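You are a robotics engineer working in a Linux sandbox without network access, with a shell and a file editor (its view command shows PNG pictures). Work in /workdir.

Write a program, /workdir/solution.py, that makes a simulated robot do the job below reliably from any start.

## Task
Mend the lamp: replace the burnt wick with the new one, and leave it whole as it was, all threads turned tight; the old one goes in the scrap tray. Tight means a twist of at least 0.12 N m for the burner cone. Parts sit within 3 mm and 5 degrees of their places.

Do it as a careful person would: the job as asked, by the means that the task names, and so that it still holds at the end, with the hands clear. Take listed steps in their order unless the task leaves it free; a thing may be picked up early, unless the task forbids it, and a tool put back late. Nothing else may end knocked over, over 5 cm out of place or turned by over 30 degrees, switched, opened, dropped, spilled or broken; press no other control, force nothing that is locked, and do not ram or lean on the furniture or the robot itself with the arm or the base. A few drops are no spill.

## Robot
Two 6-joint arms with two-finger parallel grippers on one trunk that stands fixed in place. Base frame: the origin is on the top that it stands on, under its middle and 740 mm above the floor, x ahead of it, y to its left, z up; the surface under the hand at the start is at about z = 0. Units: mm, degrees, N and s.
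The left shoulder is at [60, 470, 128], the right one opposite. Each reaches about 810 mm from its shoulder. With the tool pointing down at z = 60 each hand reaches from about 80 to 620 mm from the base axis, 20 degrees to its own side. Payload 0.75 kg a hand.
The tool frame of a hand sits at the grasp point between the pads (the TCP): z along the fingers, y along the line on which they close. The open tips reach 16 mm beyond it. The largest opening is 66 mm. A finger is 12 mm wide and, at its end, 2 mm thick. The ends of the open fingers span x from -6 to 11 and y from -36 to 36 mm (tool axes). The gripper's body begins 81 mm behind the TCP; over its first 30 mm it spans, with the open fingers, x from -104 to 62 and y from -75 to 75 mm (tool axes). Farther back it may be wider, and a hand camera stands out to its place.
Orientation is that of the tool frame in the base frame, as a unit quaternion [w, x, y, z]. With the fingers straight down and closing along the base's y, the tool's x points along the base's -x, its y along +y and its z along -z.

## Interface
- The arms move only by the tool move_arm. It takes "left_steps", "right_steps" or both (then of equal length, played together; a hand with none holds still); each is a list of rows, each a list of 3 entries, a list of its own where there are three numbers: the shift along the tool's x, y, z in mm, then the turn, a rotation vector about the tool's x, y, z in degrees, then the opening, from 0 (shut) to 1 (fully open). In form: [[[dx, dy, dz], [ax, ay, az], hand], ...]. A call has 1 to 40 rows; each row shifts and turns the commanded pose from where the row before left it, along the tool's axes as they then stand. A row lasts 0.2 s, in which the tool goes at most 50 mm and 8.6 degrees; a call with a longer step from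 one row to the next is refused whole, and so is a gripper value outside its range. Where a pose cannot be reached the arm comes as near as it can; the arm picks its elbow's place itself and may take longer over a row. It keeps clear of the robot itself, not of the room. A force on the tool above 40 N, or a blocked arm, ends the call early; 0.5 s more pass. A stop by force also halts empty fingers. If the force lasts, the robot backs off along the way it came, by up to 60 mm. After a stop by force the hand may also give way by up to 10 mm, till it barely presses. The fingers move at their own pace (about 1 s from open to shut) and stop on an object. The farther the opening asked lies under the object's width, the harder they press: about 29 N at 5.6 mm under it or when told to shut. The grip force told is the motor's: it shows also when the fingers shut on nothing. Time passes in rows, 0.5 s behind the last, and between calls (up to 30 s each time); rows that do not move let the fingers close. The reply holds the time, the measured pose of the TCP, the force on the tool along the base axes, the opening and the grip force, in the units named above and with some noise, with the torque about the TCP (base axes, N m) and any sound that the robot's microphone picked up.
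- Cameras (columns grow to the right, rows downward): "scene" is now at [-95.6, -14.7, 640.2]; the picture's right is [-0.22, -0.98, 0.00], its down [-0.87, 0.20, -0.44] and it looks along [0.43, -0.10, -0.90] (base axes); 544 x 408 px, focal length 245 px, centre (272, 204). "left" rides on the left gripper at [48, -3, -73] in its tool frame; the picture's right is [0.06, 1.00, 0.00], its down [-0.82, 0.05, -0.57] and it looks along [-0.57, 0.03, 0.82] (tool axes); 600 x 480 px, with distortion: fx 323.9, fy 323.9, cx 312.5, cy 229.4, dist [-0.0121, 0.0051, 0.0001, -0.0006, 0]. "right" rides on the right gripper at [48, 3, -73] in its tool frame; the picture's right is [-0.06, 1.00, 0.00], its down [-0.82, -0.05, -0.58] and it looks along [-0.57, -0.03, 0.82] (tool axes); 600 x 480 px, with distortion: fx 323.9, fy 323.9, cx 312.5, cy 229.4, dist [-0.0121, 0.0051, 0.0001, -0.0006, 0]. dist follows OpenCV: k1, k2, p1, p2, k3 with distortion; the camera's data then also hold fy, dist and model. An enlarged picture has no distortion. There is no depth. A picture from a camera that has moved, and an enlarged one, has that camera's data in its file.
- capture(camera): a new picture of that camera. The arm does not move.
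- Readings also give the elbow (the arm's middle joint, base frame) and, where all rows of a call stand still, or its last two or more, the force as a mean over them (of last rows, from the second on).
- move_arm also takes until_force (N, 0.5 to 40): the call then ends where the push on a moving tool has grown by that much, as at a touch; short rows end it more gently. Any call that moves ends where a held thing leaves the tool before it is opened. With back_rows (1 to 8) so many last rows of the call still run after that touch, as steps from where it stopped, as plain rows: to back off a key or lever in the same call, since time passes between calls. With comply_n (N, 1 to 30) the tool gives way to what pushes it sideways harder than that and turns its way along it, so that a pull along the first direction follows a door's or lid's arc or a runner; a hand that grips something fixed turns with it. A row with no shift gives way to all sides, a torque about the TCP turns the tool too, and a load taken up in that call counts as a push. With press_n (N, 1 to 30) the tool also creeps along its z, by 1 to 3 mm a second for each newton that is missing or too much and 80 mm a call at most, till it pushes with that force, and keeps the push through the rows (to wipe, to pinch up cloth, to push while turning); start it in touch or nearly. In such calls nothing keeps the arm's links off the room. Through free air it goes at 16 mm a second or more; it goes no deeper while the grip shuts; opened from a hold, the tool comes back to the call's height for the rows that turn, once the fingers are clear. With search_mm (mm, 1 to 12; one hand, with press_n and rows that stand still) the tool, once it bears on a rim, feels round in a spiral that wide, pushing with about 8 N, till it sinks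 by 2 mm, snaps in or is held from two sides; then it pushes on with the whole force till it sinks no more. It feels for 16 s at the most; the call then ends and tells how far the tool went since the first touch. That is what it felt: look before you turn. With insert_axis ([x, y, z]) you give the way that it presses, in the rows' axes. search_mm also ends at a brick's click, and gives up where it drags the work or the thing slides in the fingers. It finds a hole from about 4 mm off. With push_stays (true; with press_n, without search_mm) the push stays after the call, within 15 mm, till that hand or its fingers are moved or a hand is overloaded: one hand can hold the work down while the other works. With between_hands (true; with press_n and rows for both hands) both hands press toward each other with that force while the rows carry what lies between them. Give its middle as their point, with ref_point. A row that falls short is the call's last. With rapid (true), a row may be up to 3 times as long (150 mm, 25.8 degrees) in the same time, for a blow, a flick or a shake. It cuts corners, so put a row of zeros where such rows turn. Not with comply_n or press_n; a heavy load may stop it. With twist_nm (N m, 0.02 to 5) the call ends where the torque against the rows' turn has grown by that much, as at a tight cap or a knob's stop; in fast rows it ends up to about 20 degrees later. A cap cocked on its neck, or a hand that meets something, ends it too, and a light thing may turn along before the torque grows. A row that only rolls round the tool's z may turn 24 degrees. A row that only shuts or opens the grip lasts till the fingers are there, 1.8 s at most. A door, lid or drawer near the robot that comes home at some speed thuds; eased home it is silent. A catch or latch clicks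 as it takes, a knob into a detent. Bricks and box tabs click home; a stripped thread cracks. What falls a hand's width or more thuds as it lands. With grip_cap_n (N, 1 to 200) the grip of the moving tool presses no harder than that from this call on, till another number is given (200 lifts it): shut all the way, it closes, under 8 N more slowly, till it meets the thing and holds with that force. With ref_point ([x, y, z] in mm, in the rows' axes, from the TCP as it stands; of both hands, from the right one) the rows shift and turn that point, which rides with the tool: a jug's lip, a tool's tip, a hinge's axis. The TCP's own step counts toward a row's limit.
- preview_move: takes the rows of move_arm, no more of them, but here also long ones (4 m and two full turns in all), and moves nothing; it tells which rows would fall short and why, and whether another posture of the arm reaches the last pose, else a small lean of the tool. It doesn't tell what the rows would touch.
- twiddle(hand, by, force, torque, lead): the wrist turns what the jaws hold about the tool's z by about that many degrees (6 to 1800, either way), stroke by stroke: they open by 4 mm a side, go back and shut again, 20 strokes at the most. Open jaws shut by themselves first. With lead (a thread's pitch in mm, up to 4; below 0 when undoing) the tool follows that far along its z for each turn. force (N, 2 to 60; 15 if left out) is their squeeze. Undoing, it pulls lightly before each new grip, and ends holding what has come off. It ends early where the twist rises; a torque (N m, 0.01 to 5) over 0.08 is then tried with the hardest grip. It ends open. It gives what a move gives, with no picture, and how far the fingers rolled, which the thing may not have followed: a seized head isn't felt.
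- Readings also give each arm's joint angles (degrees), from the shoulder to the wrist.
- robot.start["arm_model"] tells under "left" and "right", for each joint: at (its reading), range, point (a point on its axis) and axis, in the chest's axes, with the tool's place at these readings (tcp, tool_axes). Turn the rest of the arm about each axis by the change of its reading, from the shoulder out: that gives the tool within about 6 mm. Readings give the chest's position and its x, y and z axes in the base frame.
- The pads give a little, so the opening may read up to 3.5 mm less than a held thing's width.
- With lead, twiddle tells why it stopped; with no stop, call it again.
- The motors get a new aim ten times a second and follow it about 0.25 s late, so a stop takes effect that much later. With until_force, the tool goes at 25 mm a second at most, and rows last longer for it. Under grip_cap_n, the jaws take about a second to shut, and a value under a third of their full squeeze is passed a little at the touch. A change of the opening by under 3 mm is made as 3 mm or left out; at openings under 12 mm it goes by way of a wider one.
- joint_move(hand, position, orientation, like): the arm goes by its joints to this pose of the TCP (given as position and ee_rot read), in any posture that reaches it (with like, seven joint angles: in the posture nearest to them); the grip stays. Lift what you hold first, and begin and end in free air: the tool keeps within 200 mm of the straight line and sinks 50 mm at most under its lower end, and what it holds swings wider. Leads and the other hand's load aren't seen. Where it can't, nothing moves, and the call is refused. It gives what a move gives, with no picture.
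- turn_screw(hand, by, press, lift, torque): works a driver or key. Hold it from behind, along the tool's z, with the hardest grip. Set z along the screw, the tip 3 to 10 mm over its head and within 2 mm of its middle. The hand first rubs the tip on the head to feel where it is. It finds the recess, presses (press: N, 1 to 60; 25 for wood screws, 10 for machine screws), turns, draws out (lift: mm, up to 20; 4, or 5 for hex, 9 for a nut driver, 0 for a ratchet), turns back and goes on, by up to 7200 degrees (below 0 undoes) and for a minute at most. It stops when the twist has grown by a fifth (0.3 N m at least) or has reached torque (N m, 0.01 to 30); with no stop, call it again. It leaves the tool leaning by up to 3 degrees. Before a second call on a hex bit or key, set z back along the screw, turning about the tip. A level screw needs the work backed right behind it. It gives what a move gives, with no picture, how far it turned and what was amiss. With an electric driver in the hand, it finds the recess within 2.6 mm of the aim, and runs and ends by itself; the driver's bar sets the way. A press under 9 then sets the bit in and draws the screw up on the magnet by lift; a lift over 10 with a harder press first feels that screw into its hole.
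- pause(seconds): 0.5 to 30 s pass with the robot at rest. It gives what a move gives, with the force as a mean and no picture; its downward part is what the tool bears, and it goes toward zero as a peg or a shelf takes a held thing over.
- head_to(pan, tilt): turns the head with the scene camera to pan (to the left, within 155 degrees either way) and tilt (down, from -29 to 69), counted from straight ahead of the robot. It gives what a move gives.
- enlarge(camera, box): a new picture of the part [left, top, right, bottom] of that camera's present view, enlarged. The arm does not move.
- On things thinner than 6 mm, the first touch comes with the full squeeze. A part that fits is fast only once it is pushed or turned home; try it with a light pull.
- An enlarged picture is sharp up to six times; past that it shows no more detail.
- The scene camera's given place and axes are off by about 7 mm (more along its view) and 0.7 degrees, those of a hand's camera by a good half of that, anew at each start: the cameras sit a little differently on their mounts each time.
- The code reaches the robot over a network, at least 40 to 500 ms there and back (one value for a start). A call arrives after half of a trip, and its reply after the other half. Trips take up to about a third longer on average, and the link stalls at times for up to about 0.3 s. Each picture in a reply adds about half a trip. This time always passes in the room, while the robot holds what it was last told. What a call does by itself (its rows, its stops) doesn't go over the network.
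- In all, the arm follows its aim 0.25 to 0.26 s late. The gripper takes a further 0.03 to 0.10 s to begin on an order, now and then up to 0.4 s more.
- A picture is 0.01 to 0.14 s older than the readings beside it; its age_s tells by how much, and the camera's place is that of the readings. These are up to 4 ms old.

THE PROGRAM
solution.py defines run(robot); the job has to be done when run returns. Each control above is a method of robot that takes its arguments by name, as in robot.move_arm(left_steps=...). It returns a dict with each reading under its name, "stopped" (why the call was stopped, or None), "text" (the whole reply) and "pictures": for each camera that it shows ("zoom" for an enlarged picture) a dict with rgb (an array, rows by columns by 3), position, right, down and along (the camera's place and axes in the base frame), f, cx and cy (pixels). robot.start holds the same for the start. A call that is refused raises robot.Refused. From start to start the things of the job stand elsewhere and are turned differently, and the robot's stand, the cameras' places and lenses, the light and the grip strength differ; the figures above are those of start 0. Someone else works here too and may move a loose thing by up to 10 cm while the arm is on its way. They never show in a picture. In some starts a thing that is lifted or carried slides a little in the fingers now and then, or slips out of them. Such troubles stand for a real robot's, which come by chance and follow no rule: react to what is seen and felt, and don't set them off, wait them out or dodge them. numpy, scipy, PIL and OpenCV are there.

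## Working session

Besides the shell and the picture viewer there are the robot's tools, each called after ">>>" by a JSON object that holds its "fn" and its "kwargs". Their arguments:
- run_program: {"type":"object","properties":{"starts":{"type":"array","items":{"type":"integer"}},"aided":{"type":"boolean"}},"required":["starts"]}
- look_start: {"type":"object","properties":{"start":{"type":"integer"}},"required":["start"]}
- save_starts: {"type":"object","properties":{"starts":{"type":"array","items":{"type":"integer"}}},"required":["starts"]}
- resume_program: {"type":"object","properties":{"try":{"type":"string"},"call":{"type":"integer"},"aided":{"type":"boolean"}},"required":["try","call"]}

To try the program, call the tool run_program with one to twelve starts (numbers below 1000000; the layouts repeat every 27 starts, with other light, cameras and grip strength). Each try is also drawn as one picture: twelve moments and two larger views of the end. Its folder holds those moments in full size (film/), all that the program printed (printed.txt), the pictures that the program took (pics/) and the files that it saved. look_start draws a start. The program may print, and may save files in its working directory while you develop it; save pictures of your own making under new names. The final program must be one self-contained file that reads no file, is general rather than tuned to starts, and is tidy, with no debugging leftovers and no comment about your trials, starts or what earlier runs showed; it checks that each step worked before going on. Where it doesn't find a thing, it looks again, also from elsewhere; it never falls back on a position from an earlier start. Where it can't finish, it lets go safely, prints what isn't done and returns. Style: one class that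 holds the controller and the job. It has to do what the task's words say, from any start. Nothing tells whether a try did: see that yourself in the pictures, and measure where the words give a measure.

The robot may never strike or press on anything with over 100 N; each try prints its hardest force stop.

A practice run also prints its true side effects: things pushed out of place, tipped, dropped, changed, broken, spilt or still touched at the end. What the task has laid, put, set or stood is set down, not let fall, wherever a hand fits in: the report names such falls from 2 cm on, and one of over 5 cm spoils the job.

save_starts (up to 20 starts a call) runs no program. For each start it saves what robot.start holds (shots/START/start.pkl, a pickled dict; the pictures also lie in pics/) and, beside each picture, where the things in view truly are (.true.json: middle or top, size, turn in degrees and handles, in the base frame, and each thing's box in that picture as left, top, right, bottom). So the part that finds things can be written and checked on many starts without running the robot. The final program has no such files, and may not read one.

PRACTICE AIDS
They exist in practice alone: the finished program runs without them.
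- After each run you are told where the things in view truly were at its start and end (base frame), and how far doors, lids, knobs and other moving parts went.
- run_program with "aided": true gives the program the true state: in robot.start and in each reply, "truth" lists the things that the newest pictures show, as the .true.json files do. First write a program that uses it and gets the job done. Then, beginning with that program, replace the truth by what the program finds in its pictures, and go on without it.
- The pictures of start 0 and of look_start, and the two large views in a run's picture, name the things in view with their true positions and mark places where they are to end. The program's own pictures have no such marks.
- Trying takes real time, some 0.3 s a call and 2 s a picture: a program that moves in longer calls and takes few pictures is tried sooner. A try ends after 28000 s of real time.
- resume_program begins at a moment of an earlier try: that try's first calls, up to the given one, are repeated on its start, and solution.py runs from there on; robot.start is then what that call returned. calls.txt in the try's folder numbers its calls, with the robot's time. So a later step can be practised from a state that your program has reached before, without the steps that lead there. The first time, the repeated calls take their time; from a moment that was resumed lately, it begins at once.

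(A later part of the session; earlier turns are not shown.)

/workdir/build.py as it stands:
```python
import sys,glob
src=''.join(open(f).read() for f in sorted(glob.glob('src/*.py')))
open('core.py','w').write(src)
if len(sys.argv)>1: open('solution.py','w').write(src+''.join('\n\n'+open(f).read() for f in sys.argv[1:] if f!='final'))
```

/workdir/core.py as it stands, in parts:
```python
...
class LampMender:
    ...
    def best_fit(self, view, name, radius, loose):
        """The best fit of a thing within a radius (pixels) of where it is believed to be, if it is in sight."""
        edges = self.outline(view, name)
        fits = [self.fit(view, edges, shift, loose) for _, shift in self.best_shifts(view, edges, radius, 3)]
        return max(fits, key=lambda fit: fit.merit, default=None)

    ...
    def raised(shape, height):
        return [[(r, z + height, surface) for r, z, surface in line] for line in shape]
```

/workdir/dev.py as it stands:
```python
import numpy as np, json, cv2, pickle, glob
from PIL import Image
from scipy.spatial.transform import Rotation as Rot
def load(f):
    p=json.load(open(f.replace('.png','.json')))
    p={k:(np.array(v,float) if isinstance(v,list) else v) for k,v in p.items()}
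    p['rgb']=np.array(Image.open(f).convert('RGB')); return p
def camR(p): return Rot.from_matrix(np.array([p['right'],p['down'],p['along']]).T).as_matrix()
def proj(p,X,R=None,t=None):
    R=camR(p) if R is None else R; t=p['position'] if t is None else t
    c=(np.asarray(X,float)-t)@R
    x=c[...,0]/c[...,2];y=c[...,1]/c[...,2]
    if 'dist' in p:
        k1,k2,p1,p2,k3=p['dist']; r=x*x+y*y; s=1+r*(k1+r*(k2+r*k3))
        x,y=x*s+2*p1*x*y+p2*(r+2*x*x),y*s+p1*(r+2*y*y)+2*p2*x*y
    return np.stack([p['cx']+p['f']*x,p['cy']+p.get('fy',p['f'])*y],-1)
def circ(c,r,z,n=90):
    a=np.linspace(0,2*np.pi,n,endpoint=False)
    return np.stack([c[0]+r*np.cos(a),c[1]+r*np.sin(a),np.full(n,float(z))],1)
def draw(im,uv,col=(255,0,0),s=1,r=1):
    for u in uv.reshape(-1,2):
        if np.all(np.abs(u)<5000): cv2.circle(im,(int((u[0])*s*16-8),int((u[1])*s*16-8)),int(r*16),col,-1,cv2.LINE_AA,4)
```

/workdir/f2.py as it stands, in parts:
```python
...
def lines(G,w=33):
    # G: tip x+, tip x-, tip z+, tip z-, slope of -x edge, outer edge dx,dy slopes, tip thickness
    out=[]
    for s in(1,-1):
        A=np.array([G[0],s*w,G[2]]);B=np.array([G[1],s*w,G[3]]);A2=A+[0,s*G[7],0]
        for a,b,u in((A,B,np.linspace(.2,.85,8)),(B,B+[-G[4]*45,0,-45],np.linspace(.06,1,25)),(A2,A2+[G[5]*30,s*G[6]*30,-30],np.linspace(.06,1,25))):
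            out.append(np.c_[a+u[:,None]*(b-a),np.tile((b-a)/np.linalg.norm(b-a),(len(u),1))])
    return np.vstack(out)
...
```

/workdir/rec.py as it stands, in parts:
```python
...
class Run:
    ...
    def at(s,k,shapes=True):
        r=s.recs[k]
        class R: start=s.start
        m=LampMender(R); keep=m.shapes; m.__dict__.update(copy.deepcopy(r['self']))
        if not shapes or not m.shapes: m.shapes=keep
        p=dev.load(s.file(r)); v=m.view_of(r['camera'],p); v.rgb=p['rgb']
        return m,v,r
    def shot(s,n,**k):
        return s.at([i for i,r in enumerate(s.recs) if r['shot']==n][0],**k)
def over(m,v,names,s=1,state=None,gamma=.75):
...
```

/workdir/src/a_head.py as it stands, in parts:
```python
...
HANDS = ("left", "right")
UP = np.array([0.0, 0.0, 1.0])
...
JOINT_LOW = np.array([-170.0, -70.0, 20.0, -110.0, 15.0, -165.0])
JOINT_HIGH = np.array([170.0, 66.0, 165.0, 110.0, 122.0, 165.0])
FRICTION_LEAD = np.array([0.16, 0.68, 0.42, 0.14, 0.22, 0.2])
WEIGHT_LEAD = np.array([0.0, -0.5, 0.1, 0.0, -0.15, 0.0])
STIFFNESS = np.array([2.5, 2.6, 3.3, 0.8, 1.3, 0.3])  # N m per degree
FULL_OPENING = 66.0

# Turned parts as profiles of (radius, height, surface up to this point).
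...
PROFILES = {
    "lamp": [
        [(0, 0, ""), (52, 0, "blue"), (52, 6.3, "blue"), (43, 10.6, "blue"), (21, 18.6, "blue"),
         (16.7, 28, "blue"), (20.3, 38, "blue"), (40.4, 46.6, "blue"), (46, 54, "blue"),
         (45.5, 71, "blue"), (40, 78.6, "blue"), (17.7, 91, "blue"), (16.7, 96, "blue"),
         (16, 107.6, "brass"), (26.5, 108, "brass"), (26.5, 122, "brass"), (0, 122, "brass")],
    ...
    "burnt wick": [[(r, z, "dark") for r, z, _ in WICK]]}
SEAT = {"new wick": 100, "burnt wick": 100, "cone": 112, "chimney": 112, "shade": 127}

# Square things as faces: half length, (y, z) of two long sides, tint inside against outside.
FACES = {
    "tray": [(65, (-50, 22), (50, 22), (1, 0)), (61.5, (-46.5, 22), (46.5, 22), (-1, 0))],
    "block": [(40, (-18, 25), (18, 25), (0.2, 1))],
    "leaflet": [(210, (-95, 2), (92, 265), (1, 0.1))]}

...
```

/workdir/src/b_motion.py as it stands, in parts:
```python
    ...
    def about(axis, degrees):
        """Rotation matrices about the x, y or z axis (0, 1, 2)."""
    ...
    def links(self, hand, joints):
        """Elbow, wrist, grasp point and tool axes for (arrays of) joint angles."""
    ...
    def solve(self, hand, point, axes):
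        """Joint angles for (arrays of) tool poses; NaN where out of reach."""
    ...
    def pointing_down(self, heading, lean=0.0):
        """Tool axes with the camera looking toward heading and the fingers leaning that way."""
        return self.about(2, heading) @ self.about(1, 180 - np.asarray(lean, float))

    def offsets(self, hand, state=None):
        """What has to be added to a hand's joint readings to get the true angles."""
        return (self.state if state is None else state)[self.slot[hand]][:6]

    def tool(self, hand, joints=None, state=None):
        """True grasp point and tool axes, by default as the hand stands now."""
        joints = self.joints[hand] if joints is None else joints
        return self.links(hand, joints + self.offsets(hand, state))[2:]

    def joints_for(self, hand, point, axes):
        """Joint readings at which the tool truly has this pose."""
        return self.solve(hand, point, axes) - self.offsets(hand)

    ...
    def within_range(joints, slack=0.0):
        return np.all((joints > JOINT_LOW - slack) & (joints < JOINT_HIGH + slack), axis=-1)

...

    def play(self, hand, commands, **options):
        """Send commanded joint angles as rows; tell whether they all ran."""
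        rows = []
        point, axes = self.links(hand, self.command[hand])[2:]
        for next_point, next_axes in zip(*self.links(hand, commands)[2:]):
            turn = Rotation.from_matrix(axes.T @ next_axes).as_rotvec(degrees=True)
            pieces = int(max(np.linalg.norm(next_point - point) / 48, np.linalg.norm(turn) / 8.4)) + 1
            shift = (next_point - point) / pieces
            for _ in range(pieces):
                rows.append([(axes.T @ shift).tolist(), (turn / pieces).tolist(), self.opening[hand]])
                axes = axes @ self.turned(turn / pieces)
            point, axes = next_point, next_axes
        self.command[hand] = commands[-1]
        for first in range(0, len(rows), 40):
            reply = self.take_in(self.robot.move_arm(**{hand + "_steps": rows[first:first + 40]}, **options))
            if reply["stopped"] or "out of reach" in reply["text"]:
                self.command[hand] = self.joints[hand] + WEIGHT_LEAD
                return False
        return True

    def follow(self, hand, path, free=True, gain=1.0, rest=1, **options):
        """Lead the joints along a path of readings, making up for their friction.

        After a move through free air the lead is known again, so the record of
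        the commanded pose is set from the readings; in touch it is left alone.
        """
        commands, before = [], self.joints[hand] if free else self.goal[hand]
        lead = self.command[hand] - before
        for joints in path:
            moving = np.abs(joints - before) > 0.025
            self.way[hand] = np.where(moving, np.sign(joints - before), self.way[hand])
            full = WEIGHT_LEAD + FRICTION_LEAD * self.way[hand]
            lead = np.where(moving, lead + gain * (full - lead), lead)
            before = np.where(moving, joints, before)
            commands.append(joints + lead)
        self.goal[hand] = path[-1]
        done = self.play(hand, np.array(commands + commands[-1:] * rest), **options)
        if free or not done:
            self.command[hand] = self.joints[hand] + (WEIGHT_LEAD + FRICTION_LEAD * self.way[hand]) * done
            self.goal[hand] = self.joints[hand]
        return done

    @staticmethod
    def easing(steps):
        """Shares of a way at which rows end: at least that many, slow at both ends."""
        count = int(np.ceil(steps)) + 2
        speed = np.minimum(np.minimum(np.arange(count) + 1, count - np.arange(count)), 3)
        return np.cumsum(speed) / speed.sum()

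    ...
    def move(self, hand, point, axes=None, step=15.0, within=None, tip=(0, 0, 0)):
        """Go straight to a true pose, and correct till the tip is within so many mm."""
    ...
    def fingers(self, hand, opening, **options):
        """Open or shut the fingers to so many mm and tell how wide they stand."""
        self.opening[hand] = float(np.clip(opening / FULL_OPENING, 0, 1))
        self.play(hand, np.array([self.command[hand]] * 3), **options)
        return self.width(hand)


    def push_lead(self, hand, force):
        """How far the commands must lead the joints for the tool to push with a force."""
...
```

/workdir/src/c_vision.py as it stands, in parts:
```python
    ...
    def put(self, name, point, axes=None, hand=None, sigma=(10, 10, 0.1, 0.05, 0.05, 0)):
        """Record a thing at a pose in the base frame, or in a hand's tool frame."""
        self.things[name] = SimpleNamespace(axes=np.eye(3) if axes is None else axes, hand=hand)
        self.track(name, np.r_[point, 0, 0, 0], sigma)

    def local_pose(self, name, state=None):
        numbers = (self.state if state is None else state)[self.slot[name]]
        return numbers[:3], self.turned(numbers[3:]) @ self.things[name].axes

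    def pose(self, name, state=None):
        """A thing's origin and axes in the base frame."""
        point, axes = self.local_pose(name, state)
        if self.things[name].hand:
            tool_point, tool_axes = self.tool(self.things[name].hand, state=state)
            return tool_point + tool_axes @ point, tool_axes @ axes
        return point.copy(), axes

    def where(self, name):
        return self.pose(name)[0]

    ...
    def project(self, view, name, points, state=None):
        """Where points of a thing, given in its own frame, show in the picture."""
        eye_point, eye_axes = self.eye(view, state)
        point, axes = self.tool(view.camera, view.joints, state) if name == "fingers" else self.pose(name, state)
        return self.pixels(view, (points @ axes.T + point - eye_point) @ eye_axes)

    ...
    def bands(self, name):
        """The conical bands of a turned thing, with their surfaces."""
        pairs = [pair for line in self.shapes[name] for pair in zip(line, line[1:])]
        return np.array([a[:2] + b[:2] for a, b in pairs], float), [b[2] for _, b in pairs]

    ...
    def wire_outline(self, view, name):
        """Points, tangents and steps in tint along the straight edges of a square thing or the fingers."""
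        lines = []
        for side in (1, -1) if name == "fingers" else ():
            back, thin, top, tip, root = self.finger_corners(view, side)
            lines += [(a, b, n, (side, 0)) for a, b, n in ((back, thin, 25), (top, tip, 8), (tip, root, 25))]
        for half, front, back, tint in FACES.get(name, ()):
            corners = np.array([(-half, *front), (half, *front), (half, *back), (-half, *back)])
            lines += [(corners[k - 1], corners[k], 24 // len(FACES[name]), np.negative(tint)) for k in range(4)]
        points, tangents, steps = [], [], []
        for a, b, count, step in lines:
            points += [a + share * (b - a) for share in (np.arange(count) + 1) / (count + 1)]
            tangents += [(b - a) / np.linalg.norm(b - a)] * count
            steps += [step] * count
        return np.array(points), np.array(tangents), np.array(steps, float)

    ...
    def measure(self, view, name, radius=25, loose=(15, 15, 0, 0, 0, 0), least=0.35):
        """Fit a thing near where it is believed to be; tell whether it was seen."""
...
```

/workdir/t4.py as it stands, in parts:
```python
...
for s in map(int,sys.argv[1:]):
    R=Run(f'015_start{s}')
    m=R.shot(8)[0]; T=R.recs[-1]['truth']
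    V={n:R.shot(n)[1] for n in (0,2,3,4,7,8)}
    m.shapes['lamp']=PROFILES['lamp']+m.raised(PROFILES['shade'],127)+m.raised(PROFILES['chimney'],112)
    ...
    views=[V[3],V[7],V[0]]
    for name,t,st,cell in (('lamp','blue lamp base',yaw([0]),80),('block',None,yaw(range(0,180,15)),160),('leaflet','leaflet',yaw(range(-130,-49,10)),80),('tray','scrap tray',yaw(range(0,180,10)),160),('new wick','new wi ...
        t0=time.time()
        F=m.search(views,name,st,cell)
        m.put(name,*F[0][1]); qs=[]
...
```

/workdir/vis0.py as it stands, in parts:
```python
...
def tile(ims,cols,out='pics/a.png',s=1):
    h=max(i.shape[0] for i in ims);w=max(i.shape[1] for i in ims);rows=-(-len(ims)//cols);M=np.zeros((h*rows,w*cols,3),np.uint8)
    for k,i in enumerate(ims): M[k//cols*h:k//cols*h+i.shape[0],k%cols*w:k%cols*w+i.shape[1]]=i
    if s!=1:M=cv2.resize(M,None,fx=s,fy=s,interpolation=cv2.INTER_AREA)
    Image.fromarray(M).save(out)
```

View /workdir/pics/a.png

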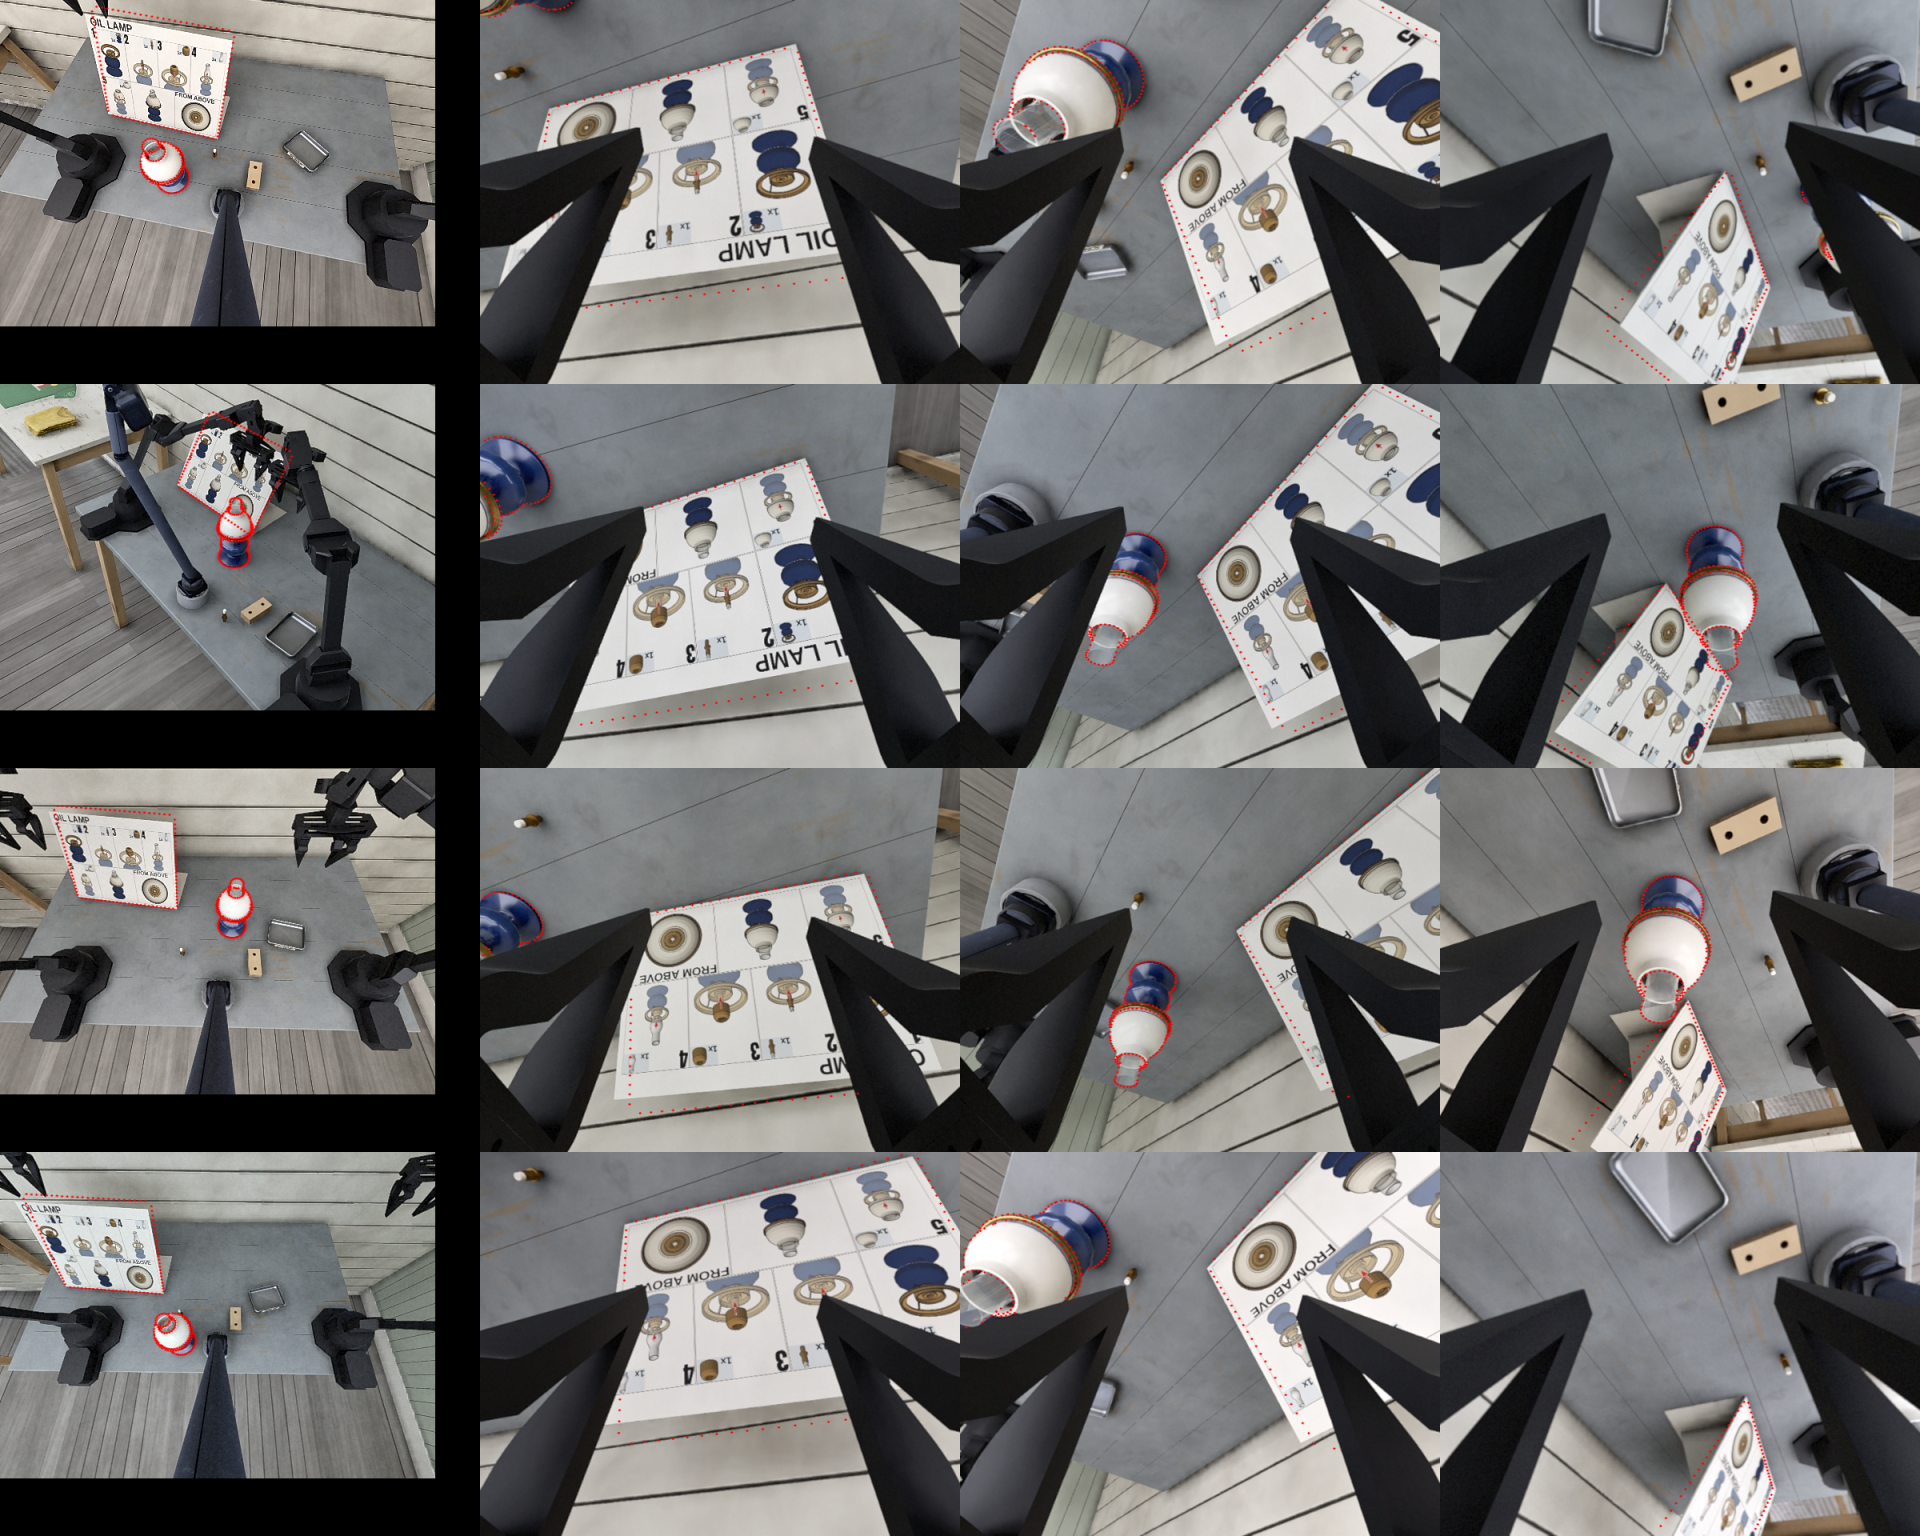

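```bash
cd /workdir && sed -i 's/(210, (-95, 2), (92, 265)/(210, (-96, 2), (57, 265)/' src/a_head.py && python3 build.py && sed -i 's/for n in (0,2,3,4,7,8)/for n in (0,1,2,3,4,6,7,8)/; s/        F=m.search(views/        views=[V[1],V[2],V[7],V[0]] if name=="leaflet" else [V[3],V[7],V[0]]\n        F=m.search(views/' t4.py
export OMP_NUM_THREADS=1 OPENBLAS_NUM_THREADS=1; (python3 t4.py 1 4 6 8 9 10 > o1.txt 2>&1 &  python3 t4.py 11 13 15 20 23 24 > o2.txt 2>&1; wait); cat o1.txt o2.txt
```

```text
1 lamp 8.9s merit 1.03 next 0.58 err [ 4. -4.] yaw 103 0.63/1 0.52/3 0.71/6 0.59/0 0.31/4
1 block 5.5s merit 0.54 next 0.46 err [116. -72.] yaw 2 0.36/3 0.35/0 0.34/2 0.43/2 0.36/0
1 leaflet 11.0s merit 1.13 next 0.91 err [1. 1.] yaw 1 0.49/1 0.53/1 0.70/2 0.78/1 0.53/0 0.71/1
1 tray 7.4s merit 0.96 next 0.50 err [8. 2.] yaw 181 0.40/0 0.68/1 0.56/2 0.48/0 0.59/0
1 new wick 3.1s merit 0.98 next 0.59 err [5. 0.] yaw -9 0.59/0 0.50/1 0.69/0 0.63/1 0.52/1
4 lamp 7.7s merit 0.97 next 0.95 err [ -2. -14.] yaw 91 0.56/3 0.48/1 0.67/4 0.43/2 -
4 block 3.6s merit 0.54 next 0.53 err [122. -82.] yaw 180 0.33/5 0.29/4 0.36/3 0.42/0 0.34/0
4 leaflet 6.9s merit 0.95 next 0.94 err [-11.   3.] yaw 1 0.46/3 0.58/0 0.56/2 0.67/1 - 0.75/1
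4 tray 4.8s merit 0.93 next 0.48 err [-4. -0.] yaw 180 0.60/0 0.50/0 0.63/0 0.76/0 0.58/0
4 new wick 2.6s merit 0.56 next 0.55 err [ 2. 12.] yaw 3 0.29/2 0.28/1 0.41/1 0.42/2 0.28/0
6 lamp 5.0s merit 1.02 next 0.99 err [10. -2.] yaw 20 0.62/3 0.58/3 0.68/3 0.68/1 0.61/5
6 block 3.4s merit 0.58 next 0.56 err [ 301. -104.] yaw 148 0.41/2 0.35/7 0.23/4 0.22/4 0.09/1
6 leaflet 7.2s merit 1.10 next 0.69 err [ 8. -2.] yaw -0 0.37/2 0.65/0 0.54/4 0.77/2 0.51/0 0.65/3
6 tray 4.4s merit 0.78 next 0.75 err [ 7. -7.] yaw 180 0.39/1 0.67/0 0.56/1 0.38/1 0.60/0
6 new wick 2.2s merit 0.92 next 0.53 err [ 7. -7.] yaw -43 0.61/1 0.58/1 0.60/1 0.70/1 0.60/2
8 lamp 4.8s merit 0.97 next 0.79 err [ 8. -5.] yaw 72 0.62/1 0.45/4 0.66/0 0.46/6 -
8 block 3.0s merit 0.58 next 0.50 err [108. -74.] yaw -180 0.36/2 0.36/0 0.40/2 0.41/1 0.36/0
8 leaflet 6.7s merit 1.04 next 0.96 err [ 4. -2.] yaw 0 0.22/2 0.56/1 0.68/1 0.70/1 0.43/0 0.69/0
8 tray 4.7s merit 0.84 next 0.44 err [-1. -1.] yaw 180 0.43/0 0.60/0 0.48/1 0.50/0 0.69/0
8 new wick 2.7s merit 0.88 next 0.54 err [ 2. -1.] yaw 42 0.58/0 0.38/0 0.61/0 0.63/1 0.47/1
9 lamp 4.3s merit 0.81 next 0.81 err [20. 11.] yaw 35 0.52/5 0.55/2 0.46/2 0.52/2 0.59/3
9 block 2.8s merit 0.60 next 0.58 err [147. -72.] yaw 1 0.21/2 0.37/0 0.40/2 0.39/1 0.16/1
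9 leaflet 5.9s merit 0.86 next 0.81 err [34. -5.] yaw -4 0.19/1 0.51/3 0.31/4 0.52/4 - 0.55/5
9 tray 4.6s merit 0.95 next 0.59 err [-5.  2.] yaw 176 0.19/2 0.75/0 0.40/1 0.31/3 0.75/1
9 new wick 2.2s merit 0.95 next 0.83 err [5. 4.] yaw 173 0.22/1 0.55/1 0.68/0 0.51/1 0.60/1
10 lamp 4.4s merit 0.99 next 0.86 err [8. 1.] yaw 17 0.67/4 0.62/2 0.60/4 0.50/15 0.65/1
10 block 3.4s merit 0.57 next 0.55 err [219. 174.] yaw 58 0.09/1 0.44/0 0.24/2 0.08/1 0.22/4
10 leaflet 6.7s merit 0.98 next 0.56 err [8. 3.] yaw -1 0.54/0 0.66/0 0.47/1 0.64/1 0.50/1 0.77/0
10 tray 4.5s merit 0.97 next 0.43 err [14.  2.] yaw 181 0.38/1 0.37/1 0.54/1 0.46/0 -
10 new wick 2.2s merit 0.90 next 0.51 err [5. 1.] yaw -114 0.58/0 - 0.60/0 0.57/1 0.68/2
11 lamp 5.8s merit 1.01 next 1.00 err [ 8. -1.] yaw 96 0.70/1 0.52/3 0.63/0 0.60/1 0.53/2
11 block 4.5s merit 0.57 next 0.51 err [ 121. -172.] yaw -179 0.37/2 0.38/0 0.37/0 0.44/0 0.51/0
11 leaflet 9.4s merit 0.99 next 0.65 err [ 2. -1.] yaw 1 0.63/1 0.68/0 0.38/0 0.52/0 - 0.64/0
11 tray 5.3s merit 1.05 next 0.45 err [7. 0.] yaw 181 0.43/0 0.74/0 0.63/0 0.46/0 -
11 new wick 2.8s merit 0.93 next 0.56 err [ 5. -4.] yaw -87 0.59/1 0.58/1 0.64/1 - 0.53/0
13 lamp 7.3s merit 0.96 next 0.92 err [-1.  3.] yaw 86 0.64/1 0.55/6 0.64/9 0.51/3 0.60/1
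13 block 3.9s merit 0.58 next 0.52 err [ 98. -67.] yaw -1 0.35/2 0.36/0 0.39/2 0.44/1 0.38/0
13 leaflet 7.9s merit 0.96 next 0.64 err [ 1. -6.] yaw -1 0.42/1 0.56/1 0.62/1 0.66/2 0.45/0 0.66/0
13 tray 4.7s merit 0.95 next 0.47 err [-6. -5.] yaw 180 0.36/3 0.73/0 0.49/0 0.57/0 0.61/2
13 new wick 2.8s merit 1.01 next 0.56 err [-5. -1.] yaw 1 0.54/0 0.62/1 0.70/0 0.66/1 0.60/1
15 lamp 5.0s merit 1.05 next 1.04 err [10.  0.] yaw 128 0.63/5 0.59/2 0.74/2 0.60/2 0.58/3
15 block 3.3s merit 0.59 next 0.55 err [112. -68.] yaw 1 0.36/2 0.35/0 0.41/1 0.44/1 0.37/0
15 leaflet 7.5s merit 0.99 next 0.77 err [-11. -24.] yaw 1 0.59/3 0.55/0 0.57/1 0.70/1 - 0.58/2
15 tray 4.9s merit 1.01 next 0.49 err [ 9. -3.] yaw 181 0.44/0 0.70/0 0.62/0 0.44/0 -
15 new wick 2.4s merit 1.01 next 0.57 err [ 4. -2.] yaw 134 0.59/1 0.50/0 0.71/0 0.65/0 0.55/1
20 lamp 4.5s merit 0.98 next 0.92 err [-5.  2.] yaw 59 0.64/0 0.55/2 0.67/4 0.57/2 0.59/1
20 block 2.8s merit 0.57 next 0.53 err [ 85. -53.] yaw -19 0.38/1 0.18/0 0.35/1 0.36/7 0.15/2
20 leaflet 6.3s merit 1.05 next 0.87 err [2. 1.] yaw 0 0.57/0 0.47/0 0.66/2 0.72/0 - 0.71/0
20 tray 4.4s merit 1.02 next 0.48 err [-2. -0.] yaw 179 0.36/1 0.74/0 0.57/1 0.24/0 0.64/0
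20 new wick 2.2s merit 0.87 next 0.54 err [ 0. -0.] yaw 91 0.55/0 - 0.59/0 0.62/2 -
23 lamp 4.7s merit 1.04 next 0.92 err [ 1. -2.] yaw 35 0.72/1 0.52/1 0.64/3 0.54/8 0.53/1
23 block 3.0s merit 0.55 next 0.55 err [233. 144.] yaw 56 0.14/1 0.40/0 0.31/2 0.09/1 0.23/1
23 leaflet 6.2s merit 1.05 next 0.64 err [3. 0.] yaw -1 0.39/2 0.62/0 0.52/1 0.72/3 - 0.51/1
23 tray 4.4s merit 0.93 next 0.46 err [-0. -0.] yaw 180 0.40/6 0.71/0 0.40/1 0.51/2 0.74/0
23 new wick 2.3s merit 0.92 next 0.52 err [ 2. -1.] yaw 9 0.58/0 0.55/1 0.63/1 0.68/1 0.54/1
24 lamp 5.0s merit 0.98 next 0.91 err [3. 3.] yaw 108 0.61/6 0.56/1 0.67/13 0.51/7 0.64/2
24 block 2.8s merit 0.56 next 0.51 err [108. -66.] yaw -0 0.37/1 0.37/0 0.34/1 0.43/0 0.37/0
24 leaflet 5.7s merit 0.97 next 0.73 err [7. 3.] yaw 0 0.27/3 0.58/0 0.59/0 0.68/3 - 0.77/0
24 tray 4.6s merit 0.98 next 0.51 err [4. 3.] yaw 179 0.55/0 0.66/0 0.63/1 0.63/0 0.73/0
24 new wick 2.3s merit 1.02 next 0.52 err [4. 3.] yaw 105 0.62/0 0.58/1 0.71/0 0.35/0 0.60/0
```

```bash
cd /workdir && python3 - <<'E'
s=open('src/c_vision.py').read()
s=s.replace('''        for half, front, back, tint in FACES.get(name, ()):
            corners = np.array([(-half, *front), (half, *front), (half, *back), (-half, *back)])
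            lines += [(corners[k - 1], corners[k], 24 // len(FACES[name]), np.negative(tint)) for k in range(4)]
''','''        for half, front, back, tint in FACES.get(name, ()):
            point, axes = self.pose(name)
            eye = (self.eye(view)[0] - point) @ axes
            corners = np.array([(-half, *front), (half, *front), (half, *back), (-half, *back)])
            for a, b in zip(corners, np.roll(corners, -1, axis=0)):
                wall_shows = name == "block" and np.cross(b - a, eye - a)[2] < 0
                flat = (1, 1, not wall_shows)
                lines.append((a * flat, b * flat, 24 // len(FACES[name]), np.negative(tint)))
''')
open('src/c_vision.py','w').write(s)
E
python3 build.py
cat > t3.py <<'E'
from rec import *
ims=[]
for s in (1,11,6,8,9,10):
    R=Run(f'015_start{s}')
    m=R.shot(8)[0]; T=R.recs[-1]['truth']
    V={n:R.shot(n)[1] for n in (0,1,2,3,4,7,8)}
    m.shapes['lamp']=PROFILES['lamp']+m.raised(PROFILES['shade'],127)+m.raised(PROFILES['chimney'],112)
    m.put('lamp',np.r_[T['blue lamp base']['centre'][:2],0],sigma=(.3,.3,.1,.02,.02,0))
    for n in (0,3,7,4,8,2): m.measure(V[n],'lamp',50,loose=(0,)*6)
    m.put('block',(110,-75,0),sigma=(10,10,.1,.05,.05,5))
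    for n in (7,8,3,4,0):
        m.last_fit=None;m.measure(V[n],'block',20); print(m.last_fit and round(m.last_fit.merit,2),end=' ')
    print(m.state[m.slot['block']])
    for n in (3,7,8):
        c=m.project(V[n],'block',np.zeros((1,3)))[0]*3
        ims.append(cv2.getRectSubPix(over(m,V[n],['block'],3),(330,250),(float(c[0]),float(c[1]))))
tile(ims,6)
E
python3 t3.py
```

```text
0.41 0.39 0.47 0.51 0.39 [108.98 -68.74   0.03   0.01  -0.01   0.71]
0.16 0.13 0.14 0.19 0.37 [ 103.62 -168.7     0.     -0.      0.     -0.01]
0.36 0.44 0.49 0.55 0.45 [ 105.48 -120.85    0.04   -0.     -0.01   -0.39]
0.37 0.4 0.47 0.47 0.45 [113.39 -70.07   0.04   0.01  -0.01   0.11]
0.42 0.38 0.33 0.42 0.63 [109.13 -70.73   0.01  -0.    -0.02   0.33]
0.27 0.15 0.47 0.48 0.42 [ 112.67 -117.72    0.03    0.01    0.     -1.65]
```

View /workdir/pics/a.png

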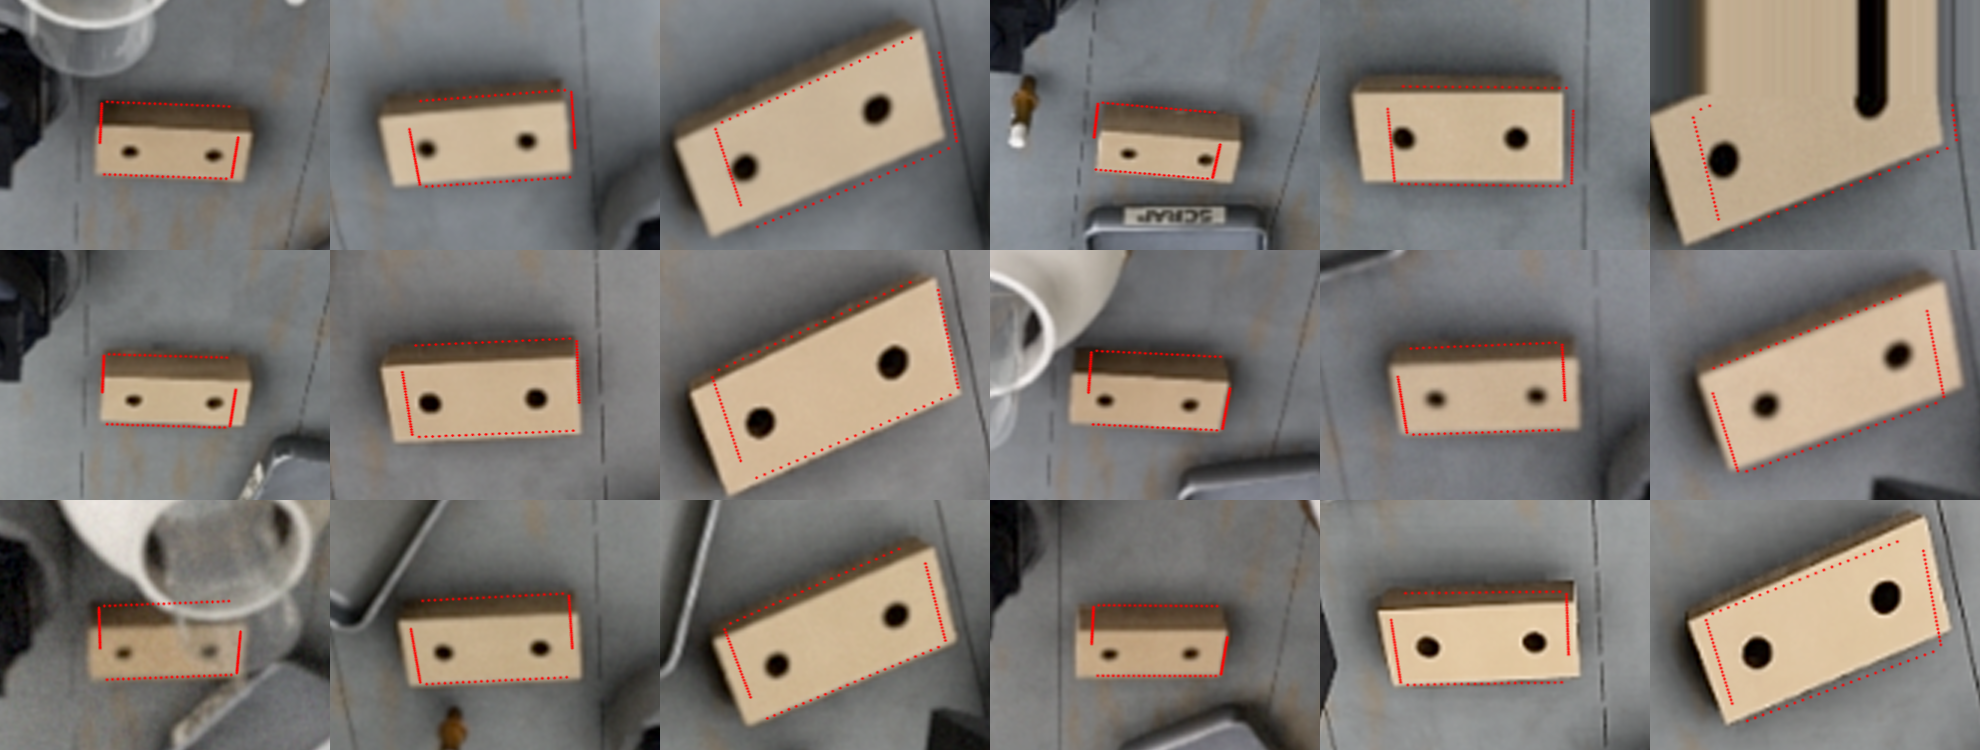

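```bash
cd /workdir && cat > t5.py <<'E'
from rec import *
import core
D=[]
for s,y in ((1,-70),(11,-170),(6,-120),(8,-70),(10,-120)):
    R=Run(f'015_start{s}')
    m=R.shot(8)[0]; T=R.recs[-1]['truth']
    V={n:R.shot(n)[1] for n in (0,1,2,3,4,7,8)}
    m.shapes['lamp']=PROFILES['lamp']+m.raised(PROFILES['shade'],127)+m.raised(PROFILES['chimney'],112)
    m.put('lamp',np.r_[T['blue lamp base']['centre'][:2],0],sigma=(.3,.3,.1,.02,.02,0))
    for n in (0,3,7,4,8,2): m.measure(V[n],'lamp',50,loose=(0,)*6)
    m.put('block',(110,y,0),sigma=(10,10,.1,.05,.05,5)); D.append((m,V))
for L,W,H in ((45,20,30),(44,19,30),(45,18,30),(45,20,25),(45,20,35),(44,18,25),(43,19,30),(46,19,30),(45,19,28)):
    core.FACES['block']=[(L,(-W,H),(W,H),(.3,1))]
    q=[m.best_fit(V[n],'block',20,(10,10,0,0,0,3)).quality for m,V in D for n in (3,4,7,8) if m.best_fit(V[n],'block',20,(0,)*6)]
    print(L,W,H,np.mean(q).round(3))
E
python3 t5.py
```

```text
45 20 30 0.507
44 19 30 0.56
45 18 30 0.633
45 20 25 0.65
45 20 35 0.483
44 18 25 0.549
43 19 30 0.491
46 19 30 0.541
45 19 28 0.642
```

```bash
cd /workdir && python3 - <<'E'
s=open('src/a_head.py').read()
s=s.replace('(40, (-18, 25), (18, 25), (0.2, 1))','(45, (-19, 27), (19, 27), (0.3, 1))')
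s=s.replace('[0.16, 0.68, 0.42, 0.14, 0.22, 0.2]','[0.16, 0.68, 0.42, 0.3, 0.24, 0.17]')
s=s.replace('''SEAT = {"new wick": 100, "burnt wick": 100, "cone": 112, "chimney": 112, "shade": 127}
''','''
# For each part: the height of its foot on the lamp, how far above that it enters its seat,
# and the height on the part, its width there and the force with which it is gripped.
PARTS = {name: SimpleNamespace(seat=seat, entry=entry, grip=grip, width=width, squeeze=squeeze)
         for name, seat, entry, grip, width, squeeze in (
             ("burnt wick", 100, 18, 34, 11.8, 20), ("new wick", 100, 18, 34, 11.8, 20),
             ("cone", 112, 6, 20, 34, 200), ("chimney", 112, 10, 106, 34, 20), ("shade", 127, 7, 69.5, 52, 22))}
THREAD_PITCH, THREAD_LENGTH = 2.0, 4.0
''')
s=s.replace('''FULL_OPENING = 66.0
''','''JOINT_PACE = np.array([6.0, 5.0, 5.0, 7.0, 6.0, 8.0])  # degrees per row
FULL_OPENING = 66.0
MAST_TOP = np.array([-100.0, 0.0, 640.0])
''')
open('src/a_head.py','w').write(s)

s=open('src/b_motion.py').read()
s=s.replace('''            if reply["stopped"] or "out of reach" in reply["text"]:
                self.command[hand] = self.joints[hand] + WEIGHT_LEAD
                return False
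        return True
''','''            done = not reply["stopped"] and "out of reach" not in reply["text"]
            if not done:
                self.command[hand] = self.joints[hand] + WEIGHT_LEAD
            if self.held(hand) and self.opening[hand] == 0 and self.width(hand) < 0.6 * PARTS[self.held(hand)].width:
                raise LookupError(f"the {self.held(hand)} has slipped out of the fingers")
            if not done:
                return False
        return True
''')
s=s.replace('''    def play(self, hand''','''    def held(self, hand):
        return next((name for name, thing in self.things.items() if thing.hand == hand), None)

    def play(self, hand''')
s=s.replace('''        if free or not done:
            self.command[hand] = self.joints[hand] + (WEIGHT_LEAD + FRICTION_LEAD * self.way[hand]) * done
            self.goal[hand] = self.joints[hand]
        return done
''','''        if not done:
            self.way[hand] = np.zeros(6)
        if free or not done:
            self.anchor(hand)
        return done

    def anchor(self, hand):
        self.goal[hand] = self.joints[hand]
        self.command[hand] = self.joints[hand] + WEIGHT_LEAD + FRICTION_LEAD * self.way[hand]
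''')
s=s.replace('''        return self.width(hand)


    def push_lead''','''        return self.width(hand)

    def push_lead''')
s+='''
    def relax(self, hand):
        """Take back the command till the tool no longer pushes on what it touches."""
        self.play(hand, np.array([self.joints[hand] + WEIGHT_LEAD] * 2))
        self.way[hand], self.goal[hand] = np.zeros(6), self.joints[hand]

    def rise(self, hand, height, step=12.0):
        self.move(hand, self.tool(hand)[0] + height * UP, step=step)

    def feel_down(self, hand, point, axes, beyond):
        """Sink step by step to a pose and on, till the tool stalls; tell how far above the pose it stands."""
        for height in np.arange(self.tool(hand)[0][2] - point[2] - 2.5, -beyond, -2.5):
            done = self.follow(hand, [self.joints_for(hand, point + height * UP, axes)], free=False)
            lag = self.tool(hand)[0][2] - point[2] - height
            if lag > 3.5 or not done:
                break
            if lag < 1.0:
                self.anchor(hand)
        return self.tool(hand)[0][2] - point[2]

'''
open('src/b_motion.py','w').write(s)
E
cat > src/d_plan.py <<'E'

    # ---------------------------------------------------------------- planning

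    def hand_points(self, hand, opening):
        """Points on the fingers, the gripper's body and what it holds, in the tool frame."""
        points = [(x, side * (opening / 2 + y), 16.7 - depth)
                  for depth, side in product((0, 6, 14, 24, 36, 50, 65, 80), (1, -1))
                  for x, y in product((-2 - 0.17 * depth, 9 + 0.23 * depth), (0, 2 + 0.3 * depth))]
        points += [(x, y, z) for x, y, z in product(np.linspace(-104, 62, 7), np.linspace(-75, 75, 7), (-81, -111, -160))
                   if z == -81 or abs(y) == 75 or abs(x + 21) == 83]
        if self.held(hand):
            point, axes = self.local_pose(self.held(hand))
            points += [point + axes @ (r * np.cos(angle), r * np.sin(angle), z)
                       for r, z in self.bands(self.held(hand))[0].reshape(-1, 2)[::3]
                       for angle in np.radians(np.arange(0, 360, 45))]
        return np.array(points)

    def distance(self, name, points):
        """About how far points are from a thing; below zero inside it."""
        point, axes = self.pose(name)
        x, y, z = np.moveaxis((points - point) @ axes, -1, 0)
        if name in FACES:
            half, (y0, z0), (y1, z1), _ = FACES[name][0]
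            above = ((z - z0) * (y1 - y0) - (y - y0) * (z1 - z0)) / np.hypot(y1 - y0, z1 - z0)
            return np.max([np.abs(x) - half, y0 - y, y - y1, z - z1, above], axis=0)
        radius, nearest = np.hypot(x, y), np.inf
        for r0, z0, r1, z1 in self.bands(name)[0]:
            if z1 > z0:
                nearest = np.minimum(nearest, np.maximum(radius - max(r0, r1), np.maximum(z0 - z, z - z1)))
        return nearest

    def room(self, points, ignore=()):
        """How far points are from the robot's trunk and from all that stands on the table."""
        x, y, z = np.moveaxis(points, -1, 0)
        gaps = [np.hypot(x - MAST_TOP[0] * z / MAST_TOP[2], y) - 25, np.maximum(np.hypot(x, y) - 55, z - 105)]
        gaps += [np.maximum(np.hypot(x - at[0], y - at[1]) - 110, z - at[2]) for at in self.shoulder.values()]
        gaps += [self.distance(name, points) for name, thing in self.things.items() if not thing.hand and name not in ignore]
        return np.min(gaps, axis=0)

    def clearance(self, hand, joints, opening, ignore=()):
        """Least room round the arm, its hand and its load, for arrays of joint readings.

        The table counts for the gripper's body, and for all of the hand unless it is ignored.
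        """
        elbow, wrist, point, axes = self.links(hand, joints + self.offsets(hand))
        own = self.hand_points(hand, opening)
        points = point[..., None, :] + own @ np.swapaxes(axes, -1, -2)
        share = np.linspace(0, 1, 7)[:, None]
        arm = np.concatenate([elbow[..., None, :] + share * (end - elbow)[..., None, :]
                              for end in (wrist, (elbow + self.shoulder[hand]) / 2)], axis=-2)
        low = points[..., own[:, 2] < -80 if "table" in ignore else slice(None), 2]
        return np.min([self.room(points, ignore).min(-1), self.room(arm, ignore).min(-1) - 45, low.min(-1)], axis=0)

    def choose(self, hand, points, axes, rises, opening, ignore, costs=0.0):
        """Cost and index of the best of some tool poses, from which the tool must also rise so far."""
        joints = self.joints_for(hand, points[:, None] + np.outer(rises, UP), axes[:, None])
        slack = np.minimum(joints - JOINT_LOW, JOINT_HIGH - joints)
        cramped = np.maximum(1 - slack / (20, 8, 45, 40, 8, 20), 0) ** 2
        costs = costs + 4 * cramped.sum(-1).max(-1) + np.abs(joints[:, 0]) @ (0, 0, 0, 0.01, 0, 0.003)
        costs = np.where(self.within_range(joints).all(1), costs, np.inf)
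        best = np.inf, 0
        for index in np.argsort(costs):
            if costs[index] >= best[0]:
                break
            room = self.clearance(hand, joints[index], opening, ignore).min()
            if room > 3:
                best = min(best, (costs[index] + 5 * max(1 - room / 25, 0) ** 2, index))
        return best

    def travel(self, hand, goal):
        """Go to joint readings by the quickest way that keeps clear of everything."""
        start, detours = self.joints[hand], []
        for joints in (start, goal):
            point, axes = self.tool(hand, joints)
            raised = self.joints_for(hand, point + np.outer((30, 70, 120, 180, 250), UP), axes)
            drawn_in = [np.r_[joints[0], upper, fore, joints[3], 105, joints[5]] for upper, fore in ((-30, 100), (-10, 70))]
            detours.append([joints, *raised[self.within_range(raised)], *drawn_in])
        ways = [self.through([start, first, second, goal]) for first, second in product(*detours)]
        best = np.inf, None
        for path in sorted(ways, key=len):
            if len(path) < best[0]:
                room = self.clearance(hand, np.vstack([start, path]), self.width(hand))
                points = self.tool(hand, np.vstack([start, path]))[0]
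                wanted = np.min([room[end] + 0.3 * np.linalg.norm(points - points[end], axis=1) for end in (0, -1)], axis=0)
                if room.min() > min(room[0], room[-1], 10) - 3:
                    best = min(best, (len(path) + 2 * np.max(np.minimum(wanted, 30) - room), path), key=lambda way: way[0])
        if best[1] is None:
            raise RuntimeError(f"the {hand} hand finds no clear way")
        if not self.follow(hand, best[1]):
            raise LookupError(f"the {hand} hand was stopped on its way")

    def through(self, corners):
        """Joint readings, row by row, along straight legs between corners."""
        legs = [a + np.outer(self.easing(np.abs((b - a) / JOINT_PACE).max()), b - a)
                for a, b in zip(corners, corners[1:]) if np.abs(b - a).max() > 1e-6]
        return np.vstack(legs or corners[-1:])

    def go(self, hand, point, axes):
        """Travel to a true pose, after the other arm has got out of the way."""
        for other in set(HANDS) - {hand}:
            self.stow(other)
        self.travel(hand, self.joints_for(hand, point, axes))

    def lookout(self, hand, inward, reach=180, height=360):
        """Joint readings for looking over the table from a waist turned inward by so much."""
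        heading = -inward if hand == "left" else inward
        point = self.shoulder[hand] * (1, 1, 0) + self.about(2, heading) @ (reach, 0, height)
        return self.joints_for(hand, point, self.pointing_down(heading))

    def stow(self, hand):
        if abs(self.tool(hand)[0][1]) < 380 or self.tool(hand)[0][2] < 300:
            self.travel(hand, self.lookout(hand, 20))

E
python3 - <<'E'
import numpy as np
from rec import *
m=Run('015_start1').shot(3)[0]
for r,z in ((180,360),(250,360),(320,335),(380,330),(300,300),(450,300)):
    print(r,z,m.solve('left',np.array([60+r,470,z]),m.pointing_down(0.)))
E
```

```text
180 360 [  0.   -27.6   90.15   0.   117.45   0.  ]
250 360 [  0.   -15.33  80.36   0.   114.97   0.  ]
320 335 [  0.    -4.02  73.88   0.   110.14   0.  ]
380 330 [  0.     8.32  59.45   0.   112.22   0.  ]
300 300 [  0.    -9.84  87.14   0.   102.7    0.  ]
450 300 [  0.    23.83  42.32   0.   113.85   0.  ]
```

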